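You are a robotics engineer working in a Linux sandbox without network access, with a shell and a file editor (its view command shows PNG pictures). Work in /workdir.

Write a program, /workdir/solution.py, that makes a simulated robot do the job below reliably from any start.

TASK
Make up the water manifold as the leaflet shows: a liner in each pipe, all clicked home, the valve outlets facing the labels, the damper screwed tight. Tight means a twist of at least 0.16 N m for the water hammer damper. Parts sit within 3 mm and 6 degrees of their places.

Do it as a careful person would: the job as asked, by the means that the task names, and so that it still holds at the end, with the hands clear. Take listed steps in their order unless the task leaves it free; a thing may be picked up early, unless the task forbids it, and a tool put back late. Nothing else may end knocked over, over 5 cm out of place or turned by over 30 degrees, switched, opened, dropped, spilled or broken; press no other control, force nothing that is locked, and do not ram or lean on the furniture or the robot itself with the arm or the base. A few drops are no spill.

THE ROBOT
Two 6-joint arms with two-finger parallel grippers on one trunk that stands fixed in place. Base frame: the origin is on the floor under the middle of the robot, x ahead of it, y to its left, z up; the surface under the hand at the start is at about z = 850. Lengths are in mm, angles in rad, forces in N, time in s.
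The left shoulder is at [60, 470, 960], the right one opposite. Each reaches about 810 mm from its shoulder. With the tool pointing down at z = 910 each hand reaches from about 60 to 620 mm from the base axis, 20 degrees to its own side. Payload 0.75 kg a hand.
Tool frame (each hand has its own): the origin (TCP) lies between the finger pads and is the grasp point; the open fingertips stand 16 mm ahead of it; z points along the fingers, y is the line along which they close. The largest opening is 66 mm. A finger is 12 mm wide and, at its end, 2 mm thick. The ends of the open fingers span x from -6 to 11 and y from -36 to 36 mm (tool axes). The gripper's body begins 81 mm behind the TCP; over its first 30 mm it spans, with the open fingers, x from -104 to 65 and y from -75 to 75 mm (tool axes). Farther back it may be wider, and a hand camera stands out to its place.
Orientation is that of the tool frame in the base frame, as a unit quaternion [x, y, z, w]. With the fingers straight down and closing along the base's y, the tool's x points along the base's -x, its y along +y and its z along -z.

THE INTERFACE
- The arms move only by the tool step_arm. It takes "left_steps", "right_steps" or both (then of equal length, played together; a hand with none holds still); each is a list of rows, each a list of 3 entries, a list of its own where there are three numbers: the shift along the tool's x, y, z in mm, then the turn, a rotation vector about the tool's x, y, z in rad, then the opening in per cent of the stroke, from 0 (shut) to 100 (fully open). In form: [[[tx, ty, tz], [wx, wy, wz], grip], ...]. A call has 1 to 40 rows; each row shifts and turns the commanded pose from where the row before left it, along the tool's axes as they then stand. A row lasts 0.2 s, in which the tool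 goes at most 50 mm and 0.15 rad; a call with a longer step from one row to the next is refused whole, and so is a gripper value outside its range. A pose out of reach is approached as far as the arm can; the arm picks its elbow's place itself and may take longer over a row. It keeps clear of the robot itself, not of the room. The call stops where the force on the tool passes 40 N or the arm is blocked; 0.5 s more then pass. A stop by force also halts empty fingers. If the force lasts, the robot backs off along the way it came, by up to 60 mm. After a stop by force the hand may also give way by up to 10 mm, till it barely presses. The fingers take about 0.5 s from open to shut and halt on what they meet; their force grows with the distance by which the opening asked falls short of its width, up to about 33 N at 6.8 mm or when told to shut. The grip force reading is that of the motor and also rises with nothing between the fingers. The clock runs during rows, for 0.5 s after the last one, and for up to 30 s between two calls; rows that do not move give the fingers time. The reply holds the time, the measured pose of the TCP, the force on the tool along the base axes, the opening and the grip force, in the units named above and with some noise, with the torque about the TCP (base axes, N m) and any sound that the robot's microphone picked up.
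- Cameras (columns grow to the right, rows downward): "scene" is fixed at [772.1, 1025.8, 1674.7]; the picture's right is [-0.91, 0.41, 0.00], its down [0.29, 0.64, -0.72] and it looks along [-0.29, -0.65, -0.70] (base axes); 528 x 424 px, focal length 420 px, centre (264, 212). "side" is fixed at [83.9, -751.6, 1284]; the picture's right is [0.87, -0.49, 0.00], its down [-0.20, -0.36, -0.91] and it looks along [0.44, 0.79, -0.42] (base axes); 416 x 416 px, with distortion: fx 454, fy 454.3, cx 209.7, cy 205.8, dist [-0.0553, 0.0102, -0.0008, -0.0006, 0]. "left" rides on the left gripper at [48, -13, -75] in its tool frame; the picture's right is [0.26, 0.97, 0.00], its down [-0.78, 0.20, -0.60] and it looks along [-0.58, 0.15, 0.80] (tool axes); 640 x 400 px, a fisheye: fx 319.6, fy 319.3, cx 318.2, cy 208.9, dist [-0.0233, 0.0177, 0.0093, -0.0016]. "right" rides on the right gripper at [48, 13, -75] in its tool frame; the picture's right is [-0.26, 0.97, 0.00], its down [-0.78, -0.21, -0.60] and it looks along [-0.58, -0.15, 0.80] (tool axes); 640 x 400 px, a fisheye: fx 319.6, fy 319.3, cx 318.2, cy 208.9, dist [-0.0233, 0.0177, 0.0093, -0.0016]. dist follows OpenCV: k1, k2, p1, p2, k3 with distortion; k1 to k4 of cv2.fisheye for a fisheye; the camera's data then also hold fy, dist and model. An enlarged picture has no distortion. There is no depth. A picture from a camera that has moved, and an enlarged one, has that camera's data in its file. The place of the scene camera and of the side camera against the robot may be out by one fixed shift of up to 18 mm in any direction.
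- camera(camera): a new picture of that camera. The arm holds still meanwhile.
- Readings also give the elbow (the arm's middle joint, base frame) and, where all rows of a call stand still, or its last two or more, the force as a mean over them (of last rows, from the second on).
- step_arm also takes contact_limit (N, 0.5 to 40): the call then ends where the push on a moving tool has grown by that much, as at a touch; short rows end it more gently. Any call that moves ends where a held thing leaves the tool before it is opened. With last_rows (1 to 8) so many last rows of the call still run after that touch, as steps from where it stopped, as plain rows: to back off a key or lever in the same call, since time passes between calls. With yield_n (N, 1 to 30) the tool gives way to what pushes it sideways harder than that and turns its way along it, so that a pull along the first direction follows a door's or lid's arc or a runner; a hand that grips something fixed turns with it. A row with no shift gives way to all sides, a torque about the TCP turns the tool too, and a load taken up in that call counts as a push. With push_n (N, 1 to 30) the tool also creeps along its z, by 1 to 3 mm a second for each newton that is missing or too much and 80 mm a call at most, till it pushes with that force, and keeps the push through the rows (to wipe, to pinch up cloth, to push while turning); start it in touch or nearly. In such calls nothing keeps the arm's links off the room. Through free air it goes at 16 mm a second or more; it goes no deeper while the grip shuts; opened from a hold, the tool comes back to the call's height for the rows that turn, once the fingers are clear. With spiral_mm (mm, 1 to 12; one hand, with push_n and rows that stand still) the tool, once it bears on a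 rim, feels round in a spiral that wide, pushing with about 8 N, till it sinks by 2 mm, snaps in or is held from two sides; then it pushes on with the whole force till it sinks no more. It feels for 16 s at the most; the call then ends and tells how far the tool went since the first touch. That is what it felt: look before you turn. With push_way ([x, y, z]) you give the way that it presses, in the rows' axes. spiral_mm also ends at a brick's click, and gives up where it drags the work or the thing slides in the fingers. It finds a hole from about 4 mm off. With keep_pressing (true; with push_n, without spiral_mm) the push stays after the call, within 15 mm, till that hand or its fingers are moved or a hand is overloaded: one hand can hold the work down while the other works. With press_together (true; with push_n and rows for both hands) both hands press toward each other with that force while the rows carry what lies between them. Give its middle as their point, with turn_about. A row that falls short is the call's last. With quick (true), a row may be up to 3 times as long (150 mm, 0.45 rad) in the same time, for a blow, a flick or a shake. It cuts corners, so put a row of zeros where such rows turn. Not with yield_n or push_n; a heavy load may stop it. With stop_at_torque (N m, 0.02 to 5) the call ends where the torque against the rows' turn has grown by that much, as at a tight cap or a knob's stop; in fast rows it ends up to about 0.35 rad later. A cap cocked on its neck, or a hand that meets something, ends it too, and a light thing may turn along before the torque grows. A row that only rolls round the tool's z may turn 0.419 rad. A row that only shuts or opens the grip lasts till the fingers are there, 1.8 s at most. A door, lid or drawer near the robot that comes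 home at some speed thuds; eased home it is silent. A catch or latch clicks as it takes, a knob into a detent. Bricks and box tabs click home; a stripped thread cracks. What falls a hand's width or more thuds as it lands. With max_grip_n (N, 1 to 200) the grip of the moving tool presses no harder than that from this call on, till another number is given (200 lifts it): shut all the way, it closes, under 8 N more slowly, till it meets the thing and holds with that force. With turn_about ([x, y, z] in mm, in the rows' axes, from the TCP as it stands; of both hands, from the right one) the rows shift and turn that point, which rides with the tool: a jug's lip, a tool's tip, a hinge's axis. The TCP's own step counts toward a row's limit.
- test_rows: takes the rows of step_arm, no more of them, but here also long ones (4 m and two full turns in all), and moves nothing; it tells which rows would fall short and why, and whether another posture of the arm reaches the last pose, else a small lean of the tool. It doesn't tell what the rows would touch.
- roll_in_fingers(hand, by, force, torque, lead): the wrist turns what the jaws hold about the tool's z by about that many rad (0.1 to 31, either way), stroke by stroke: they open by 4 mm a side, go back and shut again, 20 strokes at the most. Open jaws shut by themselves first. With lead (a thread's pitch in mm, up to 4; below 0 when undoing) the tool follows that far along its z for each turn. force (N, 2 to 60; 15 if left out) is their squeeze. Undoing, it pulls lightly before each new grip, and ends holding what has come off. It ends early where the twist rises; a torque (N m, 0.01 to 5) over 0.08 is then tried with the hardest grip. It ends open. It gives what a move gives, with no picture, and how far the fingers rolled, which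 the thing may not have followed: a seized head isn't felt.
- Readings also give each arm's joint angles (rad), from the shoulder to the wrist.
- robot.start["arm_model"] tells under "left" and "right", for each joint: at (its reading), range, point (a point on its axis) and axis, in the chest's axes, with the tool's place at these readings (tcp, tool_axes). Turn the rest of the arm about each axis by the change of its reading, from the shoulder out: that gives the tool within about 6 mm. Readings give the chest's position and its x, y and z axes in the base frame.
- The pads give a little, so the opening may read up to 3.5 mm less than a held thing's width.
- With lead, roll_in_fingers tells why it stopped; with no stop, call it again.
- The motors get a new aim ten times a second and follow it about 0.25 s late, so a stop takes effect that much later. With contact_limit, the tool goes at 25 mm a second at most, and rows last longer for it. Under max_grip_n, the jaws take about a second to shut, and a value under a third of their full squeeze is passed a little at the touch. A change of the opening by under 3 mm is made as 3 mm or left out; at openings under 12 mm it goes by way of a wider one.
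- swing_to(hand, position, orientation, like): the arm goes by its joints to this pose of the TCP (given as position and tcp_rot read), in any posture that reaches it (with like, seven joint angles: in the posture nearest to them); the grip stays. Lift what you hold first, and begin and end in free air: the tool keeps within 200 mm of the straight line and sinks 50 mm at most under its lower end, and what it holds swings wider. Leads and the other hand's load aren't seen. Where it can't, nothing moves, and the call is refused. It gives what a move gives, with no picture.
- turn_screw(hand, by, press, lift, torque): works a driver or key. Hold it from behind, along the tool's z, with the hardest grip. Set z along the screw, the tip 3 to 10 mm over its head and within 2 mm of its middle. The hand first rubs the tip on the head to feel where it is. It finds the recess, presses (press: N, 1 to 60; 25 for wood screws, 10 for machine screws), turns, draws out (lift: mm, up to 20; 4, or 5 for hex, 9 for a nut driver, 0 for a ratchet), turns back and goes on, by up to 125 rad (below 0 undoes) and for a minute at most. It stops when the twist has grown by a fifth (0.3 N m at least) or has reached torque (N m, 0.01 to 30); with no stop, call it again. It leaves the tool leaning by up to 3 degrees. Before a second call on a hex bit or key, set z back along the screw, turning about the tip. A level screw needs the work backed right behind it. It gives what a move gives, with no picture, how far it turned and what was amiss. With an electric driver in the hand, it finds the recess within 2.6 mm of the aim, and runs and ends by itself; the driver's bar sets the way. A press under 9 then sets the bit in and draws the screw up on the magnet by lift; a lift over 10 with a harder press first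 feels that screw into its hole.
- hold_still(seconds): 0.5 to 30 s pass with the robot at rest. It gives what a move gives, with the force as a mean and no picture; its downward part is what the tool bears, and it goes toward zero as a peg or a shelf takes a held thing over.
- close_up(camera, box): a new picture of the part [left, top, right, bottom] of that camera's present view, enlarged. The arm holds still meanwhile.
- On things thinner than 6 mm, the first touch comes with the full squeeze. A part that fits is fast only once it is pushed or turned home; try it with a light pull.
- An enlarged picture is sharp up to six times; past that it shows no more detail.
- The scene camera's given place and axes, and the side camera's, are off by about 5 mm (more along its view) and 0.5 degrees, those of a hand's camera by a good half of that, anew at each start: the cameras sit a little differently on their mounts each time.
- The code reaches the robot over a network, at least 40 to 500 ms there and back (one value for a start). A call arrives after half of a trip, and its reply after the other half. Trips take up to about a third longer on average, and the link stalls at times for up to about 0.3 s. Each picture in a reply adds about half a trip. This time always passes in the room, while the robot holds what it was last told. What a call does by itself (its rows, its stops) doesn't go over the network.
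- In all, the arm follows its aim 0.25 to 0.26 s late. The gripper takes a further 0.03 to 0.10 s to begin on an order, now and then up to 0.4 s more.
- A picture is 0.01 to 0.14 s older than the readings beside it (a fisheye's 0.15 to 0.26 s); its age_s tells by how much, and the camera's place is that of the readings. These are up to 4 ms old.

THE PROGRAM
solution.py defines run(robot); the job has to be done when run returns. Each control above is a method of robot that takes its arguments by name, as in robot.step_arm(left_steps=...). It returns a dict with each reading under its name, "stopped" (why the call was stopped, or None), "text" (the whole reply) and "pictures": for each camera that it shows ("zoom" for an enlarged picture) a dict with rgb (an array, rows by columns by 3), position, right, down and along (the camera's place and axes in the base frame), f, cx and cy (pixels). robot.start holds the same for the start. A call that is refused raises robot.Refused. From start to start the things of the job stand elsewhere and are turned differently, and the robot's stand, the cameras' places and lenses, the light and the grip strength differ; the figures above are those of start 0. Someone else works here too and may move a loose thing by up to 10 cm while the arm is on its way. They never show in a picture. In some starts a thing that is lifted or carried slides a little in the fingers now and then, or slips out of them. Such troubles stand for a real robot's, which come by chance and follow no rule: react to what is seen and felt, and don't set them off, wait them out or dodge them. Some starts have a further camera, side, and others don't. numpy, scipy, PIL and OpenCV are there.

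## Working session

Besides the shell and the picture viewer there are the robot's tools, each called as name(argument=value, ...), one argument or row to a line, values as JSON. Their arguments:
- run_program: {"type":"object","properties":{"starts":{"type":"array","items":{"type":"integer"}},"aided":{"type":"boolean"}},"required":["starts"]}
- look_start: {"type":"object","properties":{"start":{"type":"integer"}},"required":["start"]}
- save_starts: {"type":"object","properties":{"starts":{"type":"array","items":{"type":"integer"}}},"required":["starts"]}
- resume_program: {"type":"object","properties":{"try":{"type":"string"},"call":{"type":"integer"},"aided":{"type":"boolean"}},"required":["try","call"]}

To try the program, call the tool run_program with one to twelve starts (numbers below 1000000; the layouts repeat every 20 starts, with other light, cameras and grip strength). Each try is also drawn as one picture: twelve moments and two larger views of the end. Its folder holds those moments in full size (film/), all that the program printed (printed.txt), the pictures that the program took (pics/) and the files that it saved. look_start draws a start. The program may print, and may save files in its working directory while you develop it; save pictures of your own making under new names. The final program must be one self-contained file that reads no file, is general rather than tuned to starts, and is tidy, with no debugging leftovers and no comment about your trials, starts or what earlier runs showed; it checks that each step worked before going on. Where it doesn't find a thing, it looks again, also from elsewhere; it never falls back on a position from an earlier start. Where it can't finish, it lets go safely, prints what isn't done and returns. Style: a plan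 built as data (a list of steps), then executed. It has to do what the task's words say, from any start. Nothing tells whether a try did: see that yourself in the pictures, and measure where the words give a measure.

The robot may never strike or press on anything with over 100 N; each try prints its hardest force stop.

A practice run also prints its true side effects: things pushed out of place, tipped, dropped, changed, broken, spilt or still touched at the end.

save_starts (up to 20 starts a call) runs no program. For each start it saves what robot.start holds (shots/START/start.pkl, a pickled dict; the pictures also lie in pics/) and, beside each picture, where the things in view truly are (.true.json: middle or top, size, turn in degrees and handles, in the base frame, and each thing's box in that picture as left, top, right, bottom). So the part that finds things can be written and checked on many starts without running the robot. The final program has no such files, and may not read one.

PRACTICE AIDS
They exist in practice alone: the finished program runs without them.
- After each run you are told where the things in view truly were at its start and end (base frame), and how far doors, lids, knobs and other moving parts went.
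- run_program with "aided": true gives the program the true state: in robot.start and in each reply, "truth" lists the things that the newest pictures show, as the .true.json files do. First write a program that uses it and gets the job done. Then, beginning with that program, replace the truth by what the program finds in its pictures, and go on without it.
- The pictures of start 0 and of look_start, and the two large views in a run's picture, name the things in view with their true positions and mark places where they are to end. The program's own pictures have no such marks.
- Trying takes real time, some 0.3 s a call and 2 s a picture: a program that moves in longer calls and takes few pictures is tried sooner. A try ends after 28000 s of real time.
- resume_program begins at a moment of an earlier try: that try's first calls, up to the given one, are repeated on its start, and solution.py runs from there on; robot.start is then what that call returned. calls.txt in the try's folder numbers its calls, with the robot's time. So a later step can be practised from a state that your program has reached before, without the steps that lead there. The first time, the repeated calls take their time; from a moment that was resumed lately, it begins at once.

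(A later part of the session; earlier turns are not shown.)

```bash
cd /workdir; cat src/i_survey.py src/z_plan.py; cat dev/lib.py
```

```text
# ---------------------------------------------------------------- getting to know the bench

def spot_manifold(shop):
    """Look from above till the manifold is found: the picture and the fit."""
    spots = [] if shop.manifold is None else [shop.manifold[:2, 3] + (0, 40)]
    for spot in spots + [(340, 180), (340, 60), (340, 300), (460, 180), (340, -120)]:
        spot = vec(*spot, BENCH)
        shop.face(shop.left, spot, 360)
        view = shop.left.picture(circle(spot, 170))
        if shop.left.wood is None:
            shop.left.wood = wood_tone([view])
        fit = find_manifold(view)
        note("spot", view, fit)
        if fit.support > 0.5 and fit.count > 250:
            return view, fit
    raise Trouble("the manifold was not found")


def on_bench(pose, level):
    return frame(turn(Z * heading(pose[:3, 0])), np.r_[pose[:2, 3], level])


def calibrate(shop):
    """Find the manifold, and from it how both arms' readings err."""
    view, fit = spot_manifold(shop)
    calibration = Calibration(shop.arms, on_bench(fit.pose, BENCH))
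    calibration.add(view, fit)
    for arm, count in ((shop.right, 7), (shop.left, 9)):
        shop.make_room(arm)
        sight_manifold(shop, arm, calibration, count)
    shop.manifold, shop.level = calibration.manifold, calibration.manifold[2, 3]


def sight_manifold(shop, arm, calibration, count):
    """Look at the manifold from postures that differ as much as they can."""
    choices = []
    for along, distance in itertools.product((-50, 50), (250, 330) if arm is shop.left else (260, 340, 420)):
        target = carry(calibration.manifold, (-20, along, 45))
        choices += [(joints, along) for joints in shop.viewpoints(
            arm, target, distance, (-15, 5, 25, 45), (0, -50, 50, -100, 100), (0, -25, 25))]
    if not choices:
        raise Trouble(f"the {arm.side} hand cannot come near the manifold")
    weights, chosen = vec(2, 1.5, 1.5, 1, 1.5, 0.7), [min(choices, key=lambda c: norm(c[0] - arm.joints))]
    while len(chosen) < count:
        chosen.append(max(choices, key=lambda c: min(norm((c[0] - other[0]) * weights) for other in chosen)))
    seen = 0
    while chosen:
        joints, along = chosen.pop(int(np.argmin([np.abs(c[0] - arm.joints).max() for c in chosen])))
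        shop.travel(arm, joints)
        corners = carry(calibration.manifold, [(x, along + y, z) for x, z in ((-55, 18), (12, 75)) for y in (-95, 95)])
        view = arm.picture(corners, 5 if seen else 25)
        reach, slack = (40, 4) if seen == 0 else (20, 3) if seen < 3 else (10, 2)
        fit = fit_edges([view], MANIFOLD, calibration.manifold, spread(slack * 0.6, reach * 0.6), reach, slack)
        note("sight", view, fit)
        if fit.support > 0.6 and fit.count > 150:
            calibration.add(view, fit)
            seen += 1
    if seen < 4:
        raise Trouble(f"the {arm.side} camera did not see the manifold well enough")


def scan(shop, spot, distance=380, radius=125, **options):
    """A picture of the bench around the spot, or None where no camera can be brought to see it."""
    arm = shop.arm_for(spot)
    arm.aim_opening(STROKE)
    try:
        shop.face(arm, spot, distance, **options)
    except Trouble:
        return None
    view = arm.picture(circle(spot, radius))
    view.screens = shop.screens()
    note("tile", view, spot)
    return view


def bench_rows(shop):
    return np.arange(shop.manifold[1, 3] + 330, -500, -120)


def survey(shop, wanted):
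    """Look the bench over for the leaflet's stand, the wanted parts (kind: count) and what else is in the way."""
    tiles, wide_views = [], []
    for arm in shop.arms:
        rows, views = [y for y in bench_rows(shop) if shop.arm_for((0, y)) is arm], []
        for column, x in enumerate((280, 400, 520)):
            for y in rows[::(-1) ** column]:
                views.append(scan(shop, vec(x, y, shop.level + 8)))
                if column < 2 and y > shop.manifold[1, 3] + 150:
                    wide_views.append(arm.picture())
        views = [view for view in views if view is not None]
        arm.wood = wood_tone(views)
        tiles += views
    corners = np.mgrid[190:420:6, 200:480:6, 0:1].reshape(3, -1).T + (0, shop.manifold[1, 3], shop.level)
    leaflet = find_leaflet(wide_views, corners)
    note("leaflet", leaflet, leaflet.pose[:3, 3], wide_views[0])
    if leaflet.support > 0.45:
        shop.leaflet = on_bench(leaflet.pose, shop.level)
    for view in tiles:
        view.screens = shop.screens()
    shop.things, singles = agreed([s for view in tiles for s in sight_parts(view, wanted, shop.level)], [])
    for kind, count in wanted.items():
        for sighting in sorted((s for s in singles if s.kind == kind), key=lambda s: -s.quality)[:count + 3]:
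            qualities = sorted([thing.quality for thing in shop.loose(kind)] + [0.0] * count)
            if sighting.quality > qualities[-count] + 0.12:
                confirm(shop, sighting)
        for thing in sorted(shop.loose(kind), key=lambda thing: -thing.quality)[count:]:
            shop.things.remove(thing)
    note("things", *[f"{t.kind} {t.quality:.2f} {t.middle.round()} {angle(t.pose[:3, 2], Z) / DEG:.0f};" for t in shop.things])
    map_clutter(shop, tiles)


def map_clutter(shop, tiles):
    """Replace the guess of what else stands on the bench by what the pictures show."""
    clutter = low_relief(tiles, shop.level)
    clutter.heights[shop.relief().grown(7).heights > shop.level + 1] = shop.level
    last = shop.manifold[1, 3] + (400 if shop.leaflet is not None else 290)
    clutter.add_slab(np.array([(-100, -570), (650, -570), (650, last), (-100, last)]), shop.level + 120, outside=True)
    if shop.leaflet is None:
        clutter.add_slab(np.array([(190, last), (900, last), (900, 900), (190, 900)]), shop.level + 270)
    shop.clutter = clutter


def confirm(shop, sighting):
    """Look at something that resembles a part from other sides, and note it if it is one."""
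    if not FRONT_EDGE < sighting.middle[0] < 660 or any(sighting.belongs_to(thing) for thing in shop.things):
        return False
    sightings, sights = [sighting], [unit(sighting.middle - sighting.view.eye)]

    def dislike(sight):
        return angle(sight, -Z) + sum(3 * max(0, 20 * DEG - angle(sight, other)) for other in sights)

    for _ in range(2):
        view = scan(shop, sighting.middle, 300, 45 + sighting.shape.length / 2, dislike=dislike, asides=(0, -18, 18))
        if view is None:
            return False
        sights.append(unit(sighting.middle - view.eye))
        sightings += sight_parts(view, [sighting.kind], shop.level)
        things, _ = agreed(sightings, shop.things)
        note("confirm", sighting.kind, sighting.middle, [s.quality for s in sightings], [t.middle for t in things])
        shop.things += things[:1]
        if things:
            return True
    return False


def search(shop, kind):
    """Look for a part of that kind, outward from where one was last seen."""
    centre = np.r_[shop.last_seen.get(kind, shop.manifold[:3, 3])[:2], shop.level + 8]
    centre[0] = max(centre[0], FRONT_EDGE + 60)
    grid = [vec(x, y, centre[2]) for x in (260, 380, 500, 600) for y in bench_rows(shop)]
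    tried = []
    for spot in [centre] + sorted(grid, key=lambda spot: norm(spot - centre)):
        view = scan(shop, spot)
        sightings = [] if view is None else sight_parts(view, [kind], shop.level)
        sightings = [s for s in sightings if s.quality > 0.34 and not any(s.belongs_to(thing) for thing in shop.things)]
        for sighting in sorted(sightings, key=lambda s: -s.quality)[:2]:
            if all(norm(sighting.middle - middle) > 15 or sighting.quality > quality + 0.1 for middle, quality in tried):
                tried.append((sighting.middle, sighting.quality))
                if confirm(shop, sighting):
                    return
    raise Lost(f"no {kind} was found")


# ---------------------------------------------------------------- the plan

@dataclass(frozen=True)
class Step:
    action: object
    part: str
    port: str

    def __str__(self):
        return f"{self.part} on the {self.port} port"


# The leaflet's stages in their order; within a stage, in the order that leaves the hand most room.
PLAN = [
    Step(screw_in, "damper", "damper"),
    Step(press_on, "long pipe", "washer"),
    Step(press_on, "short pipe", "sink"),
    Step(press_on, "short pipe", "dishes"),
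    Step(press_on, "pipe stub", "spare"),
    Step(drop_in, "liner", "sink"),
    Step(drop_in, "liner", "washer"),
    Step(drop_in, "liner", "dishes"),
    Step(drop_in, "liner", "spare"),
    Step(press_on, "stop end", "spare"),
    Step(press_on, "valve", "sink"),
    Step(press_on, "valve", "dishes"),
    Step(press_on, "valve", "washer"),
    Step(press_on, "blue wheel", "sink"),
    Step(press_on, "yellow wheel", "dishes"),
    Step(press_on, "green wheel", "washer"),
]
ATTEMPTS = 8


def take_stock(shop):
    """After a trouble: find out what the hands still hold."""
    for arm in shop.arms:
        if arm.held is not None:
            arm.play([STILL] * 3)
            if not arm.still_holds():
                shop.lose(arm.held)
                arm.set_opening(arm.held_width + SPARE)


def carry_out(shop, step):
    """Do one step and check it, with new attempts after a trouble."""
    stack = shop.stacks[step.port]
    for _ in range(ATTEMPTS):
        try:
            if not stack or stack[-1].kind != step.part:
                step.action(shop, step, bring(shop, step.part))
            return check(shop, step, stack[-1])
        except Trouble as trouble:
            print(f"{step}: {trouble}")
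            note("TROUBLE", str(step), str(trouble))
            take_stock(shop)
    raise Lost(f"{ATTEMPTS} attempts failed")


def stand_down(shop):
    """Put down what is held and take the hands away."""
    for arm in shop.arms:
        try:
            if arm.held is not None:
                set_down(shop, arm)
            shop.park(arm)
        except (Trouble, Lost) as trouble:
            print(f"the {arm.side} hand could not be put away: {trouble}")


def run(robot):
    shop, todo = Workshop(robot), list(PLAN)
    try:
        calibrate(shop)
        survey(shop, Counter(step.part for step in PLAN))
        while todo:
            note("STEP", str(todo[0]), shop.left.readings["clock"], checkpoint(shop, len(PLAN) - len(todo)))
            carry_out(shop, todo[0])
            todo.pop(0)
    except (Trouble, Lost, robot.Refused) as trouble:
        print(f"stopped: {trouble}")
    stand_down(shop)
    print("not done: " + "; ".join(map(str, todo)) if todo else "all steps are done")
"""loads the sources as one module; note() is the development log"""
import glob as _g, pickle as _p, os as _o, time as _t
for _f in sorted(_g.glob('/workdir/src/*.py')):
    exec(compile(open(_f).read(),_f,'exec'),globals())
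np.set_printoptions(linewidth=200,suppress=True,precision=2)
_N=[0]
def pack(v):
    d={k:x for k,x in v.__dict__.items() if k not in('blurred','arm','rgb','screens')}
    d['jpg']=cv2.imencode('.jpg',v.rgb[:,:,::-1],[cv2.IMWRITE_JPEG_QUALITY,96])[1];d['side']=v.arm.side if hasattr(v,'arm') else None;d['wood']=getattr(getattr(v,'arm',None),'wood',None)
    return d
class _A: pass
def unpack(d):
    v=View.__new__(View);v.__dict__.update(d);v.rgb=np.ascontiguousarray(cv2.imdecode(d['jpg'],1)[:,:,::-1]);v.blurred={};v.screens=[];v.arm=_A();v.arm.side=d['side'];v.arm.wood=d['wood'];return v
def note(tag,*items):
    _N[0]+=1;out=[];txt=[]
    for i in items:
        if isinstance(i,View): out.append(pack(i));txt.append('view')
        elif isinstance(i,Shape): out.append(i);txt.append('')
        elif isinstance(i,Fit): out.append(i.__dict__);txt.append(f'fit {i.support:.2f}/{i.count}')
        else: out.append(i);txt.append(str(i) if not isinstance(i,float) else f'{i:.2f}')
    with open('notes.pkl','ab') as f: _p.dump((_N[0],tag,out),f)
    with open('notes.txt','a') as f: print(_N[0],tag,*[t[:300].replace('\n',' ') for t in txt],file=f)
def notes(d,*tags):
    out=[]
    with open(d+'/notes.pkl','rb') as f:
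        while True:
            try: n,tag,items=_p.load(f)
            except EOFError: return out
            if not tags or tag in tags:
                out.append((n,tag,[unpack(i) if isinstance(i,dict) and 'jpg' in i else Fit(**i) if isinstance(i,dict) and 'support' in i else i for i in items]))
def tw(M): return to_twist(M)*[57.3,57.3,57.3,1,1,1]
def overlay(v,shape,pose,im=None,col=(255,0,255)):
    im=np.ascontiguousarray(v.rgb[:,:,::-1]).copy() if im is None else im
    for u in Outline(v,shape,pose).pixels:
        cv2.circle(im,(int(round(u[0]*16)),int(round(u[1]*16))),14,col,-1,cv2.LINE_AA,4)
    return im

_call=Arm.call
CALLS=[0]
def _counted(self,control,**a):
    r=_call(self,control,**a);CALLS[0]+=1
    if control not in('camera','close_up','test_rows'):
        t=r['text'];extra=[l for l in t.split('\n') if not l.startswith(('left_','right_','chest','clock','left joints','right joints','stops so far'))]
        with open('moves.txt','a') as f: print(CALLS[0],self.side,control,{k:v for k,v in a.items() if not k.endswith('steps')},len(a.get(self.side+'_steps',[])),'t',r.get('clock'),self.pose[:3,3],'F',r.get(self.side+'_contact_force'),'op',r.get(self.side+'_opening'),r.get(self.side+'_grasp_force'),'STOP '+str(r['stopped']) if r['stopped'] else '',' | '.join(extra)[:400],file=f)
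    return r
Arm.call=_counted
def checkpoint(w,name):
    rb=w.left.robot
    for a in w.arms: a.robot=None
    _p.dump((CALLS[0],w),open(f'cp_{name}.pkl','wb'))
    for a in w.arms: a.robot=rb
    return f'cp {name} call {CALLS[0]}'
def restore(robot,path):
    CALLS[0],w=_p.load(open(path,'rb'))
    for a in w.arms: a.robot=robot
    if robot is not None: w.left.readings.update({k:v for k,v in robot.start.items() if k not in('pictures',)})
    return w
def resume(robot,d,n,upto=99):
    shop=restore(robot,f'/workdir/runs/{d}/cp_{n}.pkl')
    try:
        for i in range(n,min(upto,len(PLAN))):
            note("STEP",str(PLAN[i]),shop.left.readings["clock"],checkpoint(shop,i));carry_out(shop,PLAN[i])
    except (Trouble,Lost) as t: print('stopped',t)
    stand_down(shop)
```

```bash
cd /workdir; cat src/j_handling.py
```

```text
# ---------------------------------------------------------------- picking up, handing over, setting down

PINCH = vec(1.5, 0, 8)      # the spot between the pads that holds a part, tool axes
FINGERTIPS = vec(1.7, 0, FINGERTIP)
SPARE = 16.0                # the jaws open this much wider than the part


@dataclass(frozen=True)
class Part:
    """Where on its axis a part may be pinched (best first) from its top, side or foot, and how it is fitted."""
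    width: float
    depth: float            # how far it goes into or onto what is under it
    top: tuple
    side: tuple
    foot: tuple = ()


PARTS = {
    "damper": Part(32.0, 13.0, top=(62,), side=(36,)),
    "long pipe": Part(15.0, 22.0, top=(113,), side=(60, 35, 85)),
    "short pipe": Part(15.0, 22.0, top=(69,), side=(35, 15, 50)),
    "pipe stub": Part(15.0, 22.0, top=(45,), side=(16, 8, 24, 42, 50), foot=(8,)),
    "liner": Part(14.0, 25.0, top=(26, 29), side=(5, 1), foot=(2,)),
    "valve": Part(25.0, 22.2, top=(33, 37), side=(11, 7)),
    "stop end": Part(25.0, 22.2, top=(20, 24), side=(6, 2, 14), foot=(4,)),
    **{f"{colour} wheel": Part(32.5, 11.4, top=(15, 20), side=(9,), foot=(11,)) for colour in ("blue", "green", "yellow")},
}
# The work that is left after a hand has taken a part in some way: a part is fitted by the left hand, from its top.
DETOURS = {("left", "top"): 0, ("right", "side"): 3, ("right", "foot"): 4, ("right", "top"): 4.5,
           ("left", "side"): 7.5, ("left", "foot"): 8.5}


def style_of(pitch):
    """How a part is held whose axis makes that angle with the way back along the fingers."""
    return "top" if pitch < 45 * DEG else "foot" if pitch > 135 * DEG else "side"


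def pitch_in_hand(thing):
    return angle(thing.seat[:3, 2], -Z)


def stands(pose):
    return abs(pose[2, 2]) > 0.95


def level_frame(thing):
    """A frame at the thing's middle with the base's axes, in the thing's frame."""
    return frame(thing.pose[:3, :3].T, thing.shape.middle)


@dataclass
class Hold:
    """A way to take a resting part. The jaws close along a level line."""
    thing: Thing
    arm: Arm
    yaw: float
    lean: float
    height: float = 0.0

    @property
    def rotation(self):
        pose = self.thing.pose
        bearing = heading(pose[:3, 2]) if not stands(pose) else heading(pose[:3, 0]) if self.thing.kind == "valve" else 0
        return turn(Z * (bearing + self.yaw)) @ turn(Y * self.lean) @ DOWN

    @property
    def pitch(self):
        return angle(self.thing.pose[:3, 2], -self.rotation[:, 2])

    def tool(self, floor):
        tool = frame(self.rotation, carry(self.thing.pose, Z * self.height) - self.rotation @ PINCH)
        return shifted(tool, Z * max(0, floor - carry(tool, FINGER_POINTS[:6])[:, 2].min()))


def rated_holds(shop, thing, crowding):
    """(cost, hold, joint angles for a look from above) for each way in which a hand can take the thing."""
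    part, floor = PARTS[thing.kind], thing.points[:, 2].min()
    body = hand_points(part.width + SPARE)
    yaws = range(0, 360, 15 if stands(thing.pose) and thing.kind != "valve" else 180)
    for arm, yaw, lean in itertools.product(shop.arms, yaws, (0, 8, -8, 16, -16, 25, -25)):
        hold = Hold(thing, arm, yaw * DEG, lean * DEG)
        style = style_of(hold.pitch)
        for rank, height in enumerate(getattr(part, style)):
            hold = Hold(thing, arm, hold.yaw, hold.lean, height)
            tool = hold.tool(floor)
            joints = arm.reach(tool)
            above = None if joints is None else next(
                (q for q in (arm.reach(shifted(tool, Z * rise)) for rise in (80, 55)) if q is not None), None)
            if above is None or abs(above[5] - joints[5]) > 1:
                break
            cost = DETOURS[arm.side, style] + 0.4 * rank + 0.045 * abs(lean) + 0.3 * min(hold.pitch, abs(hold.pitch - math.pi / 2))
            if style == "side" and tool[:3, 0] @ thing.pose[:3, 2] < 0 or style == "top" and thing.kind == "valve" and yaw == 0:
                cost += 0.7     # the camera would be on the far side from the top or the outlet
            if style == "side" and arm is shop.right and height > part.top[0] - 18:
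                cost += DETOURS["right", "top"]     # no room would be left for the other hand
            cost += arm.strain(joints) + 0.03 * np.abs(above - arm.joints).max() + thing.failures * 2
            yield cost + crowding(arm.points_at(joints, body)), hold, above


def mark_darkness(view, pose, height):
    """How heavy the line round a pipe at that height looks."""
    toward = heading(carry(inverse(pose), view.eye)) + vec(-0.5, 0, 0.5)
    points = 7.5 * np.c_[np.cos(toward), np.sin(toward), 0 * toward][:, None] + np.linspace(-4, 4, 41)[:, None] * Z + height * Z
    light = view.read(view.project(carry(pose, points)))[..., 0].mean(0)
    return np.maximum(np.median(light) - light, 0).sum()


def end_for_end(thing):
    about = frame(turn((X if stands(thing.pose) else Z) * math.pi))
    return frame(None, thing.middle) @ about @ frame(None, -thing.middle) @ thing.pose


def close_view(shop, arm, thing, border):
    view = arm.picture(carry(thing.pose, showing(thing.kind, thing.pose).skin[0][::9]), border)
    view.screens = shop.screens(but=[thing])
    return view


def resting_prior(thing, shift):
    return spread((1, 1, 8) if stands(thing.pose) else (4, 4, 7), (shift, shift, 2.5), level_frame(thing))


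def inspect(shop, arm, thing):
    """Measure a resting part from close by, and make sure of which end is which; the picture."""
    view, shape, prior = close_view(shop, arm, thing, 14), showing(thing.kind, thing.pose), resting_prior(thing, 6)
    fit = fit_part([view], shape, thing.pose, prior, 10, tries=12)
    if thing.kind in ("liner", "stop end"):
        other = Thing(thing.kind, end_for_end(thing))
        other_fit = fit_part([view], shape, other.pose, resting_prior(other, 6), 10, tries=12)
        note("flip", view, other_fit, thing.kind)
        fit = other_fit if other_fit.support > fit.support + 0.08 else fit
    note("inspect", view, fit, thing.kind, tw(inverse(thing.pose) @ fit.pose))
    if fit.support < 0.42:
        shop.lose(thing)
        raise Trouble(f"the {thing.kind} is not where it was seen")
    thing.pose = fit.pose
    if "pipe" in thing.kind and not stands(thing.pose):
        note("marks", mark_darkness(view, thing.pose, shape.length - MARK), mark_darkness(view, thing.pose, MARK))
        if mark_darkness(view, thing.pose, shape.length - MARK) > 1.2 * mark_darkness(view, thing.pose, MARK):
            thing.pose = end_for_end(thing)
    return view


def pick(shop, kind):
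    """Take a loose part of that kind, with the hand and in the way that suit best."""
    if not shop.loose(kind):
        search(shop, kind)
    for _ in range(3):
        rated = [entry for thing in shop.loose(kind) for entry in rated_holds(shop, thing, shop.crowding([thing]))]
        if not rated:
            shop.lose(shop.loose(kind)[0])
            raise Trouble(f"no hand reaches the {kind}")
        cost, hold, above = min(rated, key=lambda entry: entry[0])
        arm, thing, before = hold.arm, hold.thing, hold.thing.pose
        note("hold", kind, thing.middle, arm.side, style_of(hold.pitch), hold.yaw / DEG, hold.lean / DEG, hold.height, cost)
        shop.make_room(arm)
        arm.aim_opening(PARTS[kind].width + SPARE)
        shop.travel(arm, above)
        first = inspect(shop, arm, thing)
        if angle(before[:3, 2], thing.pose[:3, 2]) < 15 * DEG and norm(before[:3, 3] - thing.pose[:3, 3]) < 9:
            break
    else:
        raise Trouble(f"the {kind} does not look the same twice")
    thing.failures += 1
    near = shifted(hold.tool(thing.points[:, 2].min()), Z * 24)
    arm.glide(shifted(near, Z * (arm.pose[2, 3] - near[2, 3] - 10).clip(0)))
    arm.glide(near)
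    arm.settle(near)
    second = close_view(shop, arm, thing, 6)
    fit = fit_part([second, first], showing(kind, thing.pose), thing.pose, resting_prior(thing, 3), 3, tries=4)
    note("second", second, fit, kind, tw(inverse(thing.pose) @ fit.pose))
    if fit.support < 0.35:
        raise Trouble(f"the {kind} has moved")
    thing.pose = fit.pose
    goal = hold.tool(thing.points[:, 2].min())
    arm.glide(goal, 12)
    arm.settle(goal)
    arm.relax(FINGERTIPS, 5)
    take(arm, thing)
    arm.rise(50 if stands(thing.pose) else 35, 15)
    measure_seat(arm)
    thing.failures = 0


def take(arm, thing):
    """Shut the jaws on the thing, or open them again if they meet something else."""
    width = PARTS[thing.kind].width
    arm.set_opening(0)
    note("take", thing.kind, arm.opening, arm.read("grasp_force"), arm.read("contact_force"))
    if not width - 7.5 < arm.opening < width + 3:
        arm.set_opening(width + SPARE)
        raise Trouble(f"the jaws did not get the {thing.kind}")
    arm.held, arm.held_width = thing, arm.opening
    thing.holder, thing.seat = arm, inverse(arm.pose) @ thing.pose


def let_go(arm):
    thing, arm.held = arm.held, None
    thing.pose, thing.holder = arm.pose @ thing.seat, None
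    arm.set_opening(arm.opening + SPARE)


def measure_seat(arm):
    """See how the held part sits in the fingers now."""
    thing = arm.held
    if not arm.still_holds():
        raise Trouble(f"the {thing.kind} has slipped out")
    thing.pose = arm.pose @ thing.seat
    view = arm.picture(thing.points[::9], 9)
    prior = spread(3.5, (3, 1.5, 3.5), inverse(thing.seat) @ frame(None, PINCH))
    fit = fit_part([view], thing.shape.aloft(), thing.pose, prior, 4, tries=10)
    for drop in (4, 8, 13):
        other = fit_part([view], thing.shape.aloft(), shifted(thing.pose, -Z * drop), prior, 4)
        fit = other if other.support > fit.support + 0.05 else fit
    note("seat", view, fit, thing.kind, tw(thing.seat), (inverse(arm.pose) @ fit.pose)[:3, 3] - thing.seat[:3, 3], (inverse(arm.pose) @ fit.pose)[:3, 2])
    if fit.support < 0.38:
        thing.failures += 1
        raise Trouble(f"the {thing.kind} does not sit as expected in the fingers")
    thing.pose, thing.seat = fit.pose, inverse(arm.pose) @ fit.pose


def coaxial(rotation, pose, height):
    """The tool pose nearest in turn to the given one that pinches a part from its top at that height."""
    rotation = turn_onto(-rotation[:, 2], pose[:3, 2]) @ rotation
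    return frame(rotation, carry(pose, Z * height) - rotation @ PINCH)


def plan_meeting(shop, thing):
    """Where the right hand offers the part, and how the left takes it: (part's pose, left tool's turn, height)."""
    part, giver, taker, offered = PARTS[thing.kind], shop.right, shop.left, inverse(thing.seat)
    giving, taking = hand_points(shop.right.opening + SPARE), hand_points(part.width + SPARE)
    fingers = cKDTree(carry(offered, np.vstack([giving, hand_points(giver.opening)])))
    spins = (0, math.pi) if thing.kind == "valve" else heading(offered[:3, 1]) + np.arange(4) * math.pi / 2
    grasps = []
    for (rank, height), spin in itertools.product(enumerate(part.top), spins):
        grasp = coaxial(turn(Z * spin) @ DOWN, np.eye(4), height)
        gap = fingers.query(carry(grasp, np.vstack([taking, hand_points(part.width - 2)])))[0].min()
        if gap > 3.5:
            grasps.append((0.4 * rank + 0.5 * max(0, 9 - gap) + 0.5 * (thing.kind == "valve" and spin == 0), grasp, height))
    airspace, options = shop.airspace().grown(24), []
    for spot, bearing, slope, roll in itertools.product(((330, -70, 1010), (330, -70, 1060), (290, -30, 1110)),
                                                        (70, 90, 110, 130), (0, 30, 60), range(0, 360, 30)):
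        pose = frame(turn(Z * bearing * DEG) @ turn(Y * (90 - slope) * DEG) @ turn(Z * roll * DEG), spot)
        ends = [giver.reach(pose @ offered), giver.reach(pose @ offered @ frame(None, -Z * 70))]
        if not all(q is not None and airspace.gap(giver.points_at(q, giving)) > 24 for q in ends) or norm(ends[0] - ends[1]) > 1:
            continue
        for cost, grasp, height in grasps:
            both = [taker.reach(pose @ frame(None, Z * back) @ grasp) for back in (0, 70)]
            if all(q is not None and airspace.gap(taker.points_at(q, taking)) > 10 for q in both) and norm(both[0] - both[1]) < 1:
                cost += giver.strain(ends[0]) + taker.strain(both[0]) + spot[2] / 200 - slope / 100
                options.append((cost, pose, (pose @ grasp)[:3, :3], height, (spot, bearing, slope, roll)))
    if not options:
        return None
    note("meeting", len(grasps), len(options), *min(options, key=lambda option: option[0])[::4])
    return min(options, key=lambda option: option[0])[1:4]


def hand_over(shop, meeting):
    """The left hand takes by its top the part that the right hand holds."""
    giver, taker, thing = shop.right, shop.left, shop.right.held
    pose, rotation, height = meeting
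    shop.make_room(giver)
    shop.travel(giver, giver.reach(pose @ inverse(thing.seat)))
    measure_seat(giver)
    airspace = shop.airspace()
    airspace.add_points(np.vstack([thing.points, carry(giver.pose, hand_points(giver.opening))]))
    taker.aim_opening(PARTS[thing.kind].width + SPARE)
    shop.travel(taker, taker.reach(coaxial(rotation, thing.pose, height + 70)), airspace)
    thing.failures += 1
    try:
        views = []
        for back, reach in ((26, 12), (0, 3)):
            views.insert(0, taker.picture(thing.points[::9], reach + 3))
            fit = fit_part(views, thing.shape.aloft(), thing.pose, spread(2, reach / 2, level_frame(thing)), reach, tries=10)
            note("taker", views[0], fit, thing.kind, tw(inverse(thing.pose) @ fit.pose))
            if fit.support < 0.35 or not giver.still_holds():
                raise Trouble(f"the left hand does not see the {thing.kind} in the right")
            thing.pose = fit.pose
            taker.glide(coaxial(rotation, thing.pose, height + back), 15)
            taker.settle(coaxial(rotation, thing.pose, height + back))
        take(taker, thing)
    except Trouble:
        taker.glide(coaxial(rotation, thing.pose, height + 70))
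        shop.park(taker)
        raise
    giver.held, thing.failures = None, 0
    giver.set_opening(giver.opening + SPARE)
    giver.glide(giver.pose @ frame(None, -Z * 70))
    shop.park(giver)
    measure_seat(taker)


def holding(thing, axis, yaw):
    """The turn of the tool that gives the held part's axis that slope, with the fingers as far down as can be."""
    now = DOWN @ thing.seat[:3, 2]
    wanted = Z * axis if axis else unit(now * (1, 1, 0))
    return turn(Z * yaw) @ turn_onto(now, wanted) @ DOWN


def resting_tool(shop, thing, rotation, spot):
    """The tool pose with that turn in which the held part, or else a fingertip, touches the bench at the spot."""
    points = np.vstack([carry(thing.seat, thing.shape.skin[0]), FINGER_POINTS]) @ rotation.T
    middle = rotation @ carry(thing.seat, thing.shape.middle)
    return frame(rotation, np.r_[spot - middle[:2], shop.level - points[:, 2].min()])


def free_spots(shop):
    """(cost, spot) for the best few places on the bench that both hands reach."""
    taken = shop.relief().merged(shop.clutter)
    free = (taken.heights < shop.level + 3).astype(np.uint8)
    free[:taken.cells(vec(FRONT_EDGE, 0))[0]] = 0
    room, spots, best = cv2.distanceTransform(free, cv2.DIST_L2, 3) * Relief.CELL, [], []
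    for spot in itertools.product(range(234, 480, 12), range(-156, 130, 12)):
        postures = [arm.reach(frame(DOWN, (*spot, shop.level + rise))) for arm in shop.arms for rise in (20, 90)]
        if all(joints is not None for joints in postures) and room[taken.cells(vec(*spot))] > 20:
            strain = max(max(0, 0.8 - joints[2]) for joints in postures)
            spots.append((60 / min(room[taken.cells(vec(*spot))], 70) + strain, vec(*spot)))
    for cost, spot in sorted(spots, key=lambda entry: entry[0]):
        if all(norm(spot - other) > 20 for _, other in best):
            best.append((cost, spot))
    return best[:10]


def set_down(shop, arm):
    """Put the held part where it is easily taken again: upright if it is held by an end, else lying."""
    thing = arm.held
    axis = {"top": 1, "side": 0, "foot": -1}[style_of(pitch_in_hand(thing))]
    crowding, body, options = shop.crowding(), np.vstack([hand_points(arm.opening + SPARE), *arm.load_points()]), []
    for (cost, spot), yaw in itertools.product(free_spots(shop), np.arange(0, 360, 30) * DEG):
        tool = resting_tool(shop, thing, holding(thing, axis, yaw), spot)
        joints = arm.reach(tool)
        if joints is not None and arm.reach(shifted(tool, Z * 50)) is not None:
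            options.append((cost + arm.strain(joints) + crowding(arm.points_at(joints, body)), yaw, spot, tool @ thing.seat))
    if not options:
        raise Lost("there is no free place to put a part down")

    def with_next_hold(option):
        return option[0] + min((entry[0] for entry in rated_holds(shop, Thing(thing.kind, option[3]), crowding)), default=50)

    cost, yaw, spot, _ = min(sorted(options, key=lambda option: option[0])[:12 if axis else 40], key=with_next_hold)
    note("set down", thing.kind, arm.side, axis, spot, yaw / DEG, cost)
    shop.make_room(arm)
    shop.travel(arm, arm.reach(shifted(resting_tool(shop, thing, holding(thing, axis, yaw), spot), Z * 30)))
    if not thing.failures:
        measure_seat(arm)
    lower(arm, resting_tool(shop, thing, holding(thing, axis, yaw), spot), PINCH, 9, 3)
    arm.relax(PINCH)
    let_go(arm)
    thing.pose, thing.failures = shifted(thing.pose, Z * (shop.level - thing.points[:, 2].min())), 0
    arm.rise(45)


def lower(arm, goal, tip, depth, tolerance):
    """Come down on the goal and feel on past it; whether the tip (tool axes) went that much deeper unhindered."""
    level = carry(goal, tip)
    arm.glide(shifted(goal, Z * 9), 15)
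    friction, waits = arm.push, 0
    for _ in range(30):
        off = carry(arm.pose, tip) - level
        note("lower", off, arm.read("contact_force"), arm.miss(goal)[:3] / DEG)
        if off[2] < -depth:
            return True
        if off[2] > 4:
            friction = max(friction, min(arm.push, 14))
        if arm.push > max(friction, 3) + 6.5:
            return False
        waiting = -0.5 < off[2] < 3.5 and norm(off[:2]) > tolerance and waits < 6
        waits += waiting
        row = arm.miss(shifted(goal, Z * off[2])) * (0.8 if off[2] > -1 else 0.3)
        if arm.play([row + np.r_[0, 0, 0, arm.pose[2, :3] * (0 if waiting else -2.2)]])["stopped"]:
            raise Trouble(f"the {arm.side} hand was stopped")
    return False


def bring(shop, kind):
    """Get a part of that kind into the left hand, held by its top."""
    for _ in range(8):
        arm = next((arm for arm in shop.arms if arm.held is not None), None)
        if arm is None:
            pick(shop, kind)
            continue
        thing, pitch = arm.held, pitch_in_hand(arm.held)
        if thing.failures < 2:
            if arm is shop.left and pitch < (10 if kind == "damper" else 30) * DEG:
                return thing
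            meeting = plan_meeting(shop, thing) if arm is shop.right and style_of(pitch) != "top" else None
            if meeting is not None:
                hand_over(shop, meeting)
                continue
        set_down(shop, arm)
    raise Trouble(f"the {kind} could not be taken by its top")
```

```bash
cd /workdir; cat src/k_fitting.py; cat dev/n.sh dev/m.sh dev/show.py dev/relief.py dev/det2.py; ls runs shots | head -80
```

```text
# ---------------------------------------------------------------- fitting parts

TIGHT = 0.28        # N m beyond the friction; at least 0.16 is asked


def mouth_height(stack):
    return stack[-1].place[2, 3] + stack[-1].shape.length if stack else PORT_TOP


def place_for(shop, step):
    """Where the step's part belongs, in the manifold's frame; its x axis points to the labels."""
    height = mouth_height(shop.stacks[step.port]) - PARTS[step.part].depth
    return frame(turn(Z * math.pi), (0, PORTS[step.port] * PORT_PITCH, height))


def target_of(shop, port):
    """The shape and pose of what the next part on that port goes into or onto."""
    stack = shop.stacks[port]
    if not stack:
        return MANIFOLD.boss if port == "damper" else MANIFOLD.collet, shop.manifold @ frame(None, Y * PORTS[port] * PORT_PITCH)
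    if stack[-1].kind == "liner":
        return LINED[stack[0].kind].above(stack[0].shape.length - 12), stack[0].pose
    return stack[-1].shape.aloft().above(stack[-1].shape.length - (30 if stack[-1].kind == "valve" else 12)), stack[-1].pose


def upright_tool(shop, thing, yaw, foot):
    """The tool pose that holds the part upright with its foot there; a valve's outlet faces the labels."""
    if thing.kind == "valve":
        yaw = heading(-shop.manifold[:3, 0]) - heading(holding(thing, 1, 0) @ thing.seat[:3, 0])
    rotation = holding(thing, 1, yaw)
    return frame(rotation, foot - rotation @ thing.seat[:3, 3])


def hover(tool, thing):
    """A place above the tool's from which the camera sees the target past the held part."""
    return shifted(tool, Z * 25 - unit(tool[:3, 0] * (1, 1, 0)) * (30 if thing.kind == "valve" else 10 + thing.shape.radius))


def best_yaw(shop, step, thing, mouth):
    arm, depth, options = shop.left, PARTS[thing.kind].depth, []
    crowding, body = shop.crowding(but=shop.stacks[step.port]), hand_points(arm.opening + SPARE)
    for yaw in np.arange(0, 360, 360 if thing.kind == "valve" else 15) * DEG:
        tool = upright_tool(shop, thing, yaw, mouth)
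        postures = [arm.reach(pose) for pose in (shifted(tool, -Z * depth), hover(tool, thing), shifted(tool, Z * 50))]
        if all(joints is not None for joints in postures) and np.ptp(postures, axis=0).max() < 1:
            cost = sum(crowding(arm.points_at(joints, body)) for joints in postures[:2]) + arm.strain(postures[0])
            cost += -0.3 * postures[0][5] if thing.kind == "damper" else 0.1 * abs(wrap(yaw))
            options.append((cost + 0.6 * sum(abs(wrap(yaw - tried)) < 40 * DEG for tried in thing.tried), yaw))
    if not options:
        thing.failures = 2
        raise Trouble(f"the {thing.kind} cannot be brought to its place as it is held")
    note("yaw", min(options)[1] / DEG, min(options)[0])
    return min(options)[1]


def start_in(shop, step, thing):
    """Bring the held part's foot into or onto its place; the tool pose with the foot at the mouth."""
    arm, stack = shop.left, shop.stacks[step.port]
    mouth = carry(shop.manifold, (0, PORTS[step.port] * PORT_PITCH, mouth_height(stack)))
    yaw = best_yaw(shop, step, thing, mouth)
    shop.make_room(arm)
    shop.travel(arm, arm.reach(hover(upright_tool(shop, thing, yaw, mouth), thing)))
    measure_seat(arm)
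    shape, pose = target_of(shop, step.port)
    view = arm.picture(circle(mouth, 20 if step.action is not drop_in else 14), 4)
    view.screens = [(thing.shape, thing.pose), *shop.stack_screens(but=stack)]
    at_mouth = frame(None, carry(inverse(pose), mouth))
    fit = fit_part([view], shape, pose, spread((0.4, 0.4, 3), (3, 3, 0.8), at_mouth), 6, tries=6)
    note("target", view, fit, shape, tw(inverse(pose @ at_mouth) @ fit.pose @ at_mouth))
    if fit.support < 0.4:
        shop.move_manifold(on_bench(spot_manifold(shop)[1].pose, shop.level))
        raise Trouble(f"the place for the {thing.kind} was not where it had been")
    goal = upright_tool(shop, thing, yaw, (fit.pose @ at_mouth)[:3, 3])
    thing.tried.append(yaw)
    if not lower(arm, goal, thing.seat[:3, 3], 3.8, 0.6):
        thing.failures += 1
        arm.rise(25, 10)
        raise Trouble(f"the {thing.kind} met the rim")
    return goal


def leave_in_place(shop, step, thing):
    arm = shop.left
    arm.relax(thing.seat[:3, 3])
    let_go(arm)
    thing.place = place_for(shop, step)
    thing.pose = shop.manifold @ thing.place
    shop.stacks[step.port].append(thing)
    arm.rise(40)


def press(arm, goal, tip, most):
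    """Push the tip (tool axes) straight down from the goal, harder by steps; whether something snapped."""
    snaps = arm.snaps
    for _ in range(16):
        if arm.snaps > snaps or arm.push > most - 2:
            break
        point = carry(arm.pose, tip)
        row = 0.3 * arm.miss(shifted(goal, Z * (point - carry(goal, tip))[2])) + arm.give(point, -Z * min(5, most - arm.push))
        reply = arm.play([row])
        note("press", carry(arm.pose, tip) - carry(goal, tip), arm.read("contact_force"), arm.snaps - snaps)
        if reply["stopped"]:
            break
    return arm.snaps > snaps


def press_on(shop, step, thing):
    """Fit a push-fit part and press it till it snaps."""
    arm, snaps = shop.left, shop.left.snaps
    goal = start_in(shop, step, thing)
    arm.follow(arm.line_to(shifted(goal, -Z * (PARTS[thing.kind].depth - 4))), 8)
    thing.snapped = arm.snaps > snaps or press(arm, goal, thing.seat[:3, 3], 34)
    leave_in_place(shop, step, thing)


def drop_in(shop, step, thing):
    """Put a liner into its pipe as far as the fingers can follow; it slides home by itself."""
    arm = shop.left
    goal = start_in(shop, step, thing)
    room = (goal[:3, :3] @ (FINGERTIPS - thing.seat[:3, 3]))[2] - 4
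    arm.follow(arm.line_to(shifted(goal, -Z * max(room, 6))), 8)
    leave_in_place(shop, step, thing)


def roll(arm, axis, by, **options):
    """Turn the tool clockwise about the upright line through the axis point."""
    count = math.ceil(abs(by) / 0.3)
    return arm.play([np.r_[0, 0, by / count, 0, 0, 0]] * count + [STILL], **options)


def screw_in(shop, step, thing):
    """Start the damper in its port and screw it tight, stroke by stroke."""
    arm = shop.left
    mouth = carry(start_in(shop, step, thing), thing.seat[:3, 3])
    twists, turned = [], 0.0
    for _ in range(10):
        arm.play([arm.give(mouth, -Z * max(0, 9 - arm.push))])
        stopped = False
        while arm.joints[5] > -1.6 and not stopped:
            before = arm.joints[5]
            stopped = roll(arm, mouth, 1.0, stop_at_torque=0.15)["stopped"]
            turned += before - arm.joints[5]
            twists.append(arm.read("torque")[2])
            note("roll", turned, arm.pose[:3, 3] - mouth, arm.read("contact_force"), arm.read("torque"), bool(stopped))
        if stopped and tighten(arm, mouth, float(np.median(twists))):
            thing.snapped = True
            break
        arm.relax(np.zeros(3))
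        arm.set_opening(PARTS["damper"].width + 10)
        roll(arm, mouth, arm.joints[5] - 2.7)
        arm.settle(frame(turn_onto(arm.pose[:3, 2], -Z) @ arm.pose[:3, :3], mouth + Z * 58), 0.7, 4)
        arm.set_opening(0)
    leave_in_place(shop, step, thing)


def tighten(arm, axis, friction):
    """Turn on in small steps; whether the twist reached TIGHT."""
    firm = 0
    while firm < 2 and arm.joints[5] > -2.85:
        before = arm.joints[5]
        roll(arm, axis, 0.045)
        firm += arm.read("torque")[2] > friction + TIGHT
        note("tighten", before - arm.joints[5], arm.read("torque")[2], friction)
    return firm == 2


def push_home(shop, thing):
    """Press a part that stands proud down with the fingertips."""
    arm = shop.left
    top = carry(thing.pose, Z * (49.9 if thing.kind == "valve" else thing.shape.length))
    opening = 10 if thing.kind == "valve" else 0
    crowding, body, options = shop.crowding(but=[thing]), hand_points(opening), []
    for yaw in np.arange(0, 360, 30) * DEG:
        goal = frame(turn(Z * yaw) @ DOWN, top - turn(Z * yaw) @ DOWN @ FINGERTIPS)
        joints = arm.reach(shifted(goal, Z * 30))
        if joints is not None:
            options.append((crowding(carry(shifted(goal, Z * 8), body)) + arm.strain(joints), goal, joints))
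    _, goal, joints = min(options, key=lambda option: option[0])
    arm.aim_opening(opening)
    shop.travel(arm, joints)
    lower(arm, goal, FINGERTIPS, 1, 0.8)
    thing.snapped = press(arm, goal, FINGERTIPS, 38) or thing.snapped
    arm.relax(FINGERTIPS)
    arm.rise(35)


def measure_fitted(shop, port, thing):
    """Look at a fitted part from aside: its fit, and its twist from where it belongs."""
    arm, along = shop.left, PORTS[port] * PORT_PITCH
    top = thing.place[2, 3] + thing.shape.length
    wanted = shop.manifold[:3, :3] @ unit(vec(0.55, -0.2, -0.8))
    arm.aim_opening(STROKE)
    shop.face(arm, carry(shop.manifold, (-10, along, 0.7 * top)), 150 + 0.6 * top, lambda sight: 2 * angle(sight, wanted), (0, -20, 20))
    middle = float(np.clip(along, -60, 60))
    view = arm.picture(carry(shop.manifold, [(x, middle + y, z) for x, z in ((-55, 18), (12, 75)) for y in (-90, 90)]), 8)
    view.screens = shop.stack_screens()
    base = fit_edges([view], MANIFOLD, shop.manifold, spread((0.5, 0.5, 2), (4, 4, 2)), 8, 2)
    note("base", view, base, tw(inverse(shop.manifold) @ base.pose))
    if base.support < 0.5:
        shop.move_manifold(on_bench(spot_manifold(shop)[1].pose, shop.level))
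        raise Trouble("the manifold has moved")
    shop.move_manifold(on_bench(base.pose, shop.level))
    place = base.pose @ thing.place
    shape = thing.shape.aloft().above(PARTS[thing.kind].depth if thing.kind in ("damper", "liner") or "pipe" in thing.kind else -1)
    view = arm.picture(carry(place, shape.skin[0][::9]), 14)
    view.screens = shop.stack_screens(but=shop.stacks[port])
    prior = spread((1.2, 1.2, 6), (0.5, 0.5, 3))
    if thing.kind == "liner":
        pipe = shop.stacks[port][0]
        with_liner, bare = (fit_part([view], option.aloft().above(option.length - 6), base.pose @ pipe.place, spread(0.3, 0.8), 2, tries=6)
                            for option in (LINED[pipe.kind], pipe.shape))
        note("lined", view, with_liner, LINED[pipe.kind].above(pipe.shape.length - 6), bare)
    fits = [fit_part([view], shape, shifted(place, Z * proud), prior, 0, 1.5) for proud in (0, 4, 8, 12)]
    fit = max(fits, key=lambda fit: fit.support - 0.004 * (fit.pose[2, 3] - place[2, 3]))
    note("fitted", view, fit, shape, thing.kind, tw(inverse(place) @ fit.pose), [round(f.support, 2) for f in fits], thing.snapped)
    return fit, to_twist(inverse(place) @ fit.pose)


def check(shop, step, thing):
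    """Make sure that the part is home, and press it down once more if it is not."""
    fit, off = measure_fitted(shop, step.port, thing)
    if fit.support < 0.4:
        shop.lose(thing)
        raise Trouble(f"the {thing.kind} is not in its place")
    if not thing.snapped and step.action is press_on:
        thing.pose = shifted(thing.pose, Z * off[5])
        push_home(shop, thing)
        thing.pose = shop.manifold @ thing.place
        raise Trouble(f"the {thing.kind} had not snapped home")
#!/bin/bash
# n.sh RUN from to : notes without the bulk
awk -v a=${2:-0} -v b=${3:-99999} '$1>=a && $1<=b' /workdir/runs/$1/notes.txt | grep -v " tile \| sight \| lower \| roll \| press \| tighten " | sed 's/np.float64//g; s/  */ /g' | cut -c1-${4:-190}
#!/bin/bash
awk -v a=${2:-0} -v b=${3:-99999} '$1>=a && $1<=b' /workdir/runs/$1/moves.txt | sed 's/step_arm {} //; s/  */ /g' | cut -c1-${4:-220}
"""show.py RUN n n n ... : montage of noted views with their fits"""
import sys;sys.path.insert(0,'/workdir/dev')
from lib import *
from mont import mont
d=sys.argv[1];sel=sys.argv[4:];outs=[]
for n,tag,it in notes(d):
    if (str(n) in sel or tag in sel) and it and isinstance(it[0],View):
        v=it[0];im=v.rgb[:,:,::-1].copy()
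        if len(it)>1 and isinstance(it[1],Fit) and it[1].pose is not None:
            k=it[2] if len(it)>2 and isinstance(it[2],str) else None
            sh=it[2] if len(it)>2 and isinstance(it[2],Shape) else SHAPES.get(k) or globals().get('OTHER',{}).get(k) or (MANIFOLD.collet if tag=='port' else MANIFOLD)
            im=overlay(v,sh,it[1].pose,im)
        cv2.putText(im,f'{n} {tag}'+(f' {it[1].support:.2f}' if len(it)>1 and isinstance(it[1],Fit) else ''),(5,25),0,.9,(0,255,255),2);outs.append(im)
mont(outs,'/workdir/v/m.png',int(sys.argv[2]),float(sys.argv[3]))
import sys;sys.path.insert(0,'/workdir/dev')
from lib import *
from mont import mont
ims=[]
for a in sys.argv[1:]:
    shop=restore(None,a);c=shop.clutter.heights-shop.level;k=shop.relief().heights-shop.level
    im=np.zeros(c.shape+(3,),np.uint8);im[...,2]=np.where(c>1,np.clip(90+c*3,0,255),0);im[...,1]=np.where(k>1,np.clip(90+k*1.5,0,255),0)
    im=im[130:400,150:750][::-1,::-1];im=cv2.resize(im,None,fx=2.5,fy=2.5,interpolation=cv2.INTER_NEAREST);ims.append(im)
cv2.imwrite('/workdir/v/m.png',np.vstack(ims))
import sys;sys.path.insert(0,'/workdir/dev')
from det import *
def load(d):
    N=notes(d,'wide','cal');M=N[0][2][0];ws=[it[0] for n,t,it in N[1:]]
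    g=np.mgrid[190:420:6,M[1,3]+200:M[1,3]+480:6].reshape(2,-1).T
    L=find_leaflet(ws,np.c_[g,np.full(len(g),M[2,3])]);vs=tiles(d);arms={}
    for v in vs: v.screens=[(MANIFOLD.board,M),(MANIFOLD.body,M),(LEAFLET,L.pose)];v.arm=arms.setdefault(v.arm.side,v.arm)
    return M,L,vs
if __name__=='__main__':
  for d in sys.argv[1:]:
    st=int(d.split('start')[1]);T=truth(st);M,L,vs=load(d);t0=time.time()
    ss=[s for v in vs for s in sight_parts(v,list(RESTS),M[2,3])];t1=time.time()
    things,rest=agreed(ss,[]);print(d,f'leaflet {L.support:.2f}',L.pose[:3,3],f'time {t1-t0:.0f} {time.time()-t1:.0f}',len(ss))
    used=set();line=[]
    for t in sorted(things,key=lambda t:t.kind):
        m=[j for j,x in enumerate(T) if x[0]==t.kind and norm(x[1][:2]-t.middle[:2])<18];used|=set(m)
        line.append(f"{'' if m or t.kind=='damper' else '!!'}{t.kind} {t.quality:.2f}/{angle(t.pose[:3,2],Z)/DEG:.0f}/{t.middle[2]-T[m[0]][1][2]:.0f}" if m else f"??{t.kind} {t.quality:.2f}/{angle(t.pose[:3,2],Z)/DEG:.0f} {t.middle.round()}")
    print('  ',' | '.join(line));print('   MISSED',[(x[0],x[1]) for j,x in enumerate(T) if j not in used and 'manif' not in x[0]])
    print('   rest',[(s.kind,f'{s.colour:.2f}*{s.support:.2f}',s.middle.round().tolist()) for s in sorted(rest,key=lambda s:-s.quality)[:4]])
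runs:
002_start2
003_start1
004_start0
005_start0
006_start0
006_start9
007_start0
008_start0
009_start11
009_start13
009_start14
009_start17
009_start19
009_start2
010_start0
011_start0
012_start0
013_start0
014_start0
015_start0
016_start0
017_start0
018_start0
019_start0
020_start0
021_start16
021_start5
021_start7
021_start8
022_start0
022_start9
023_start0
023_start1
023_start2
023_start3
023_start5
023_start9
old_009_7

shots:
0
1
10
11
12
13
14
15
16
17
18
19
2
3
5
6
7
8
9
```

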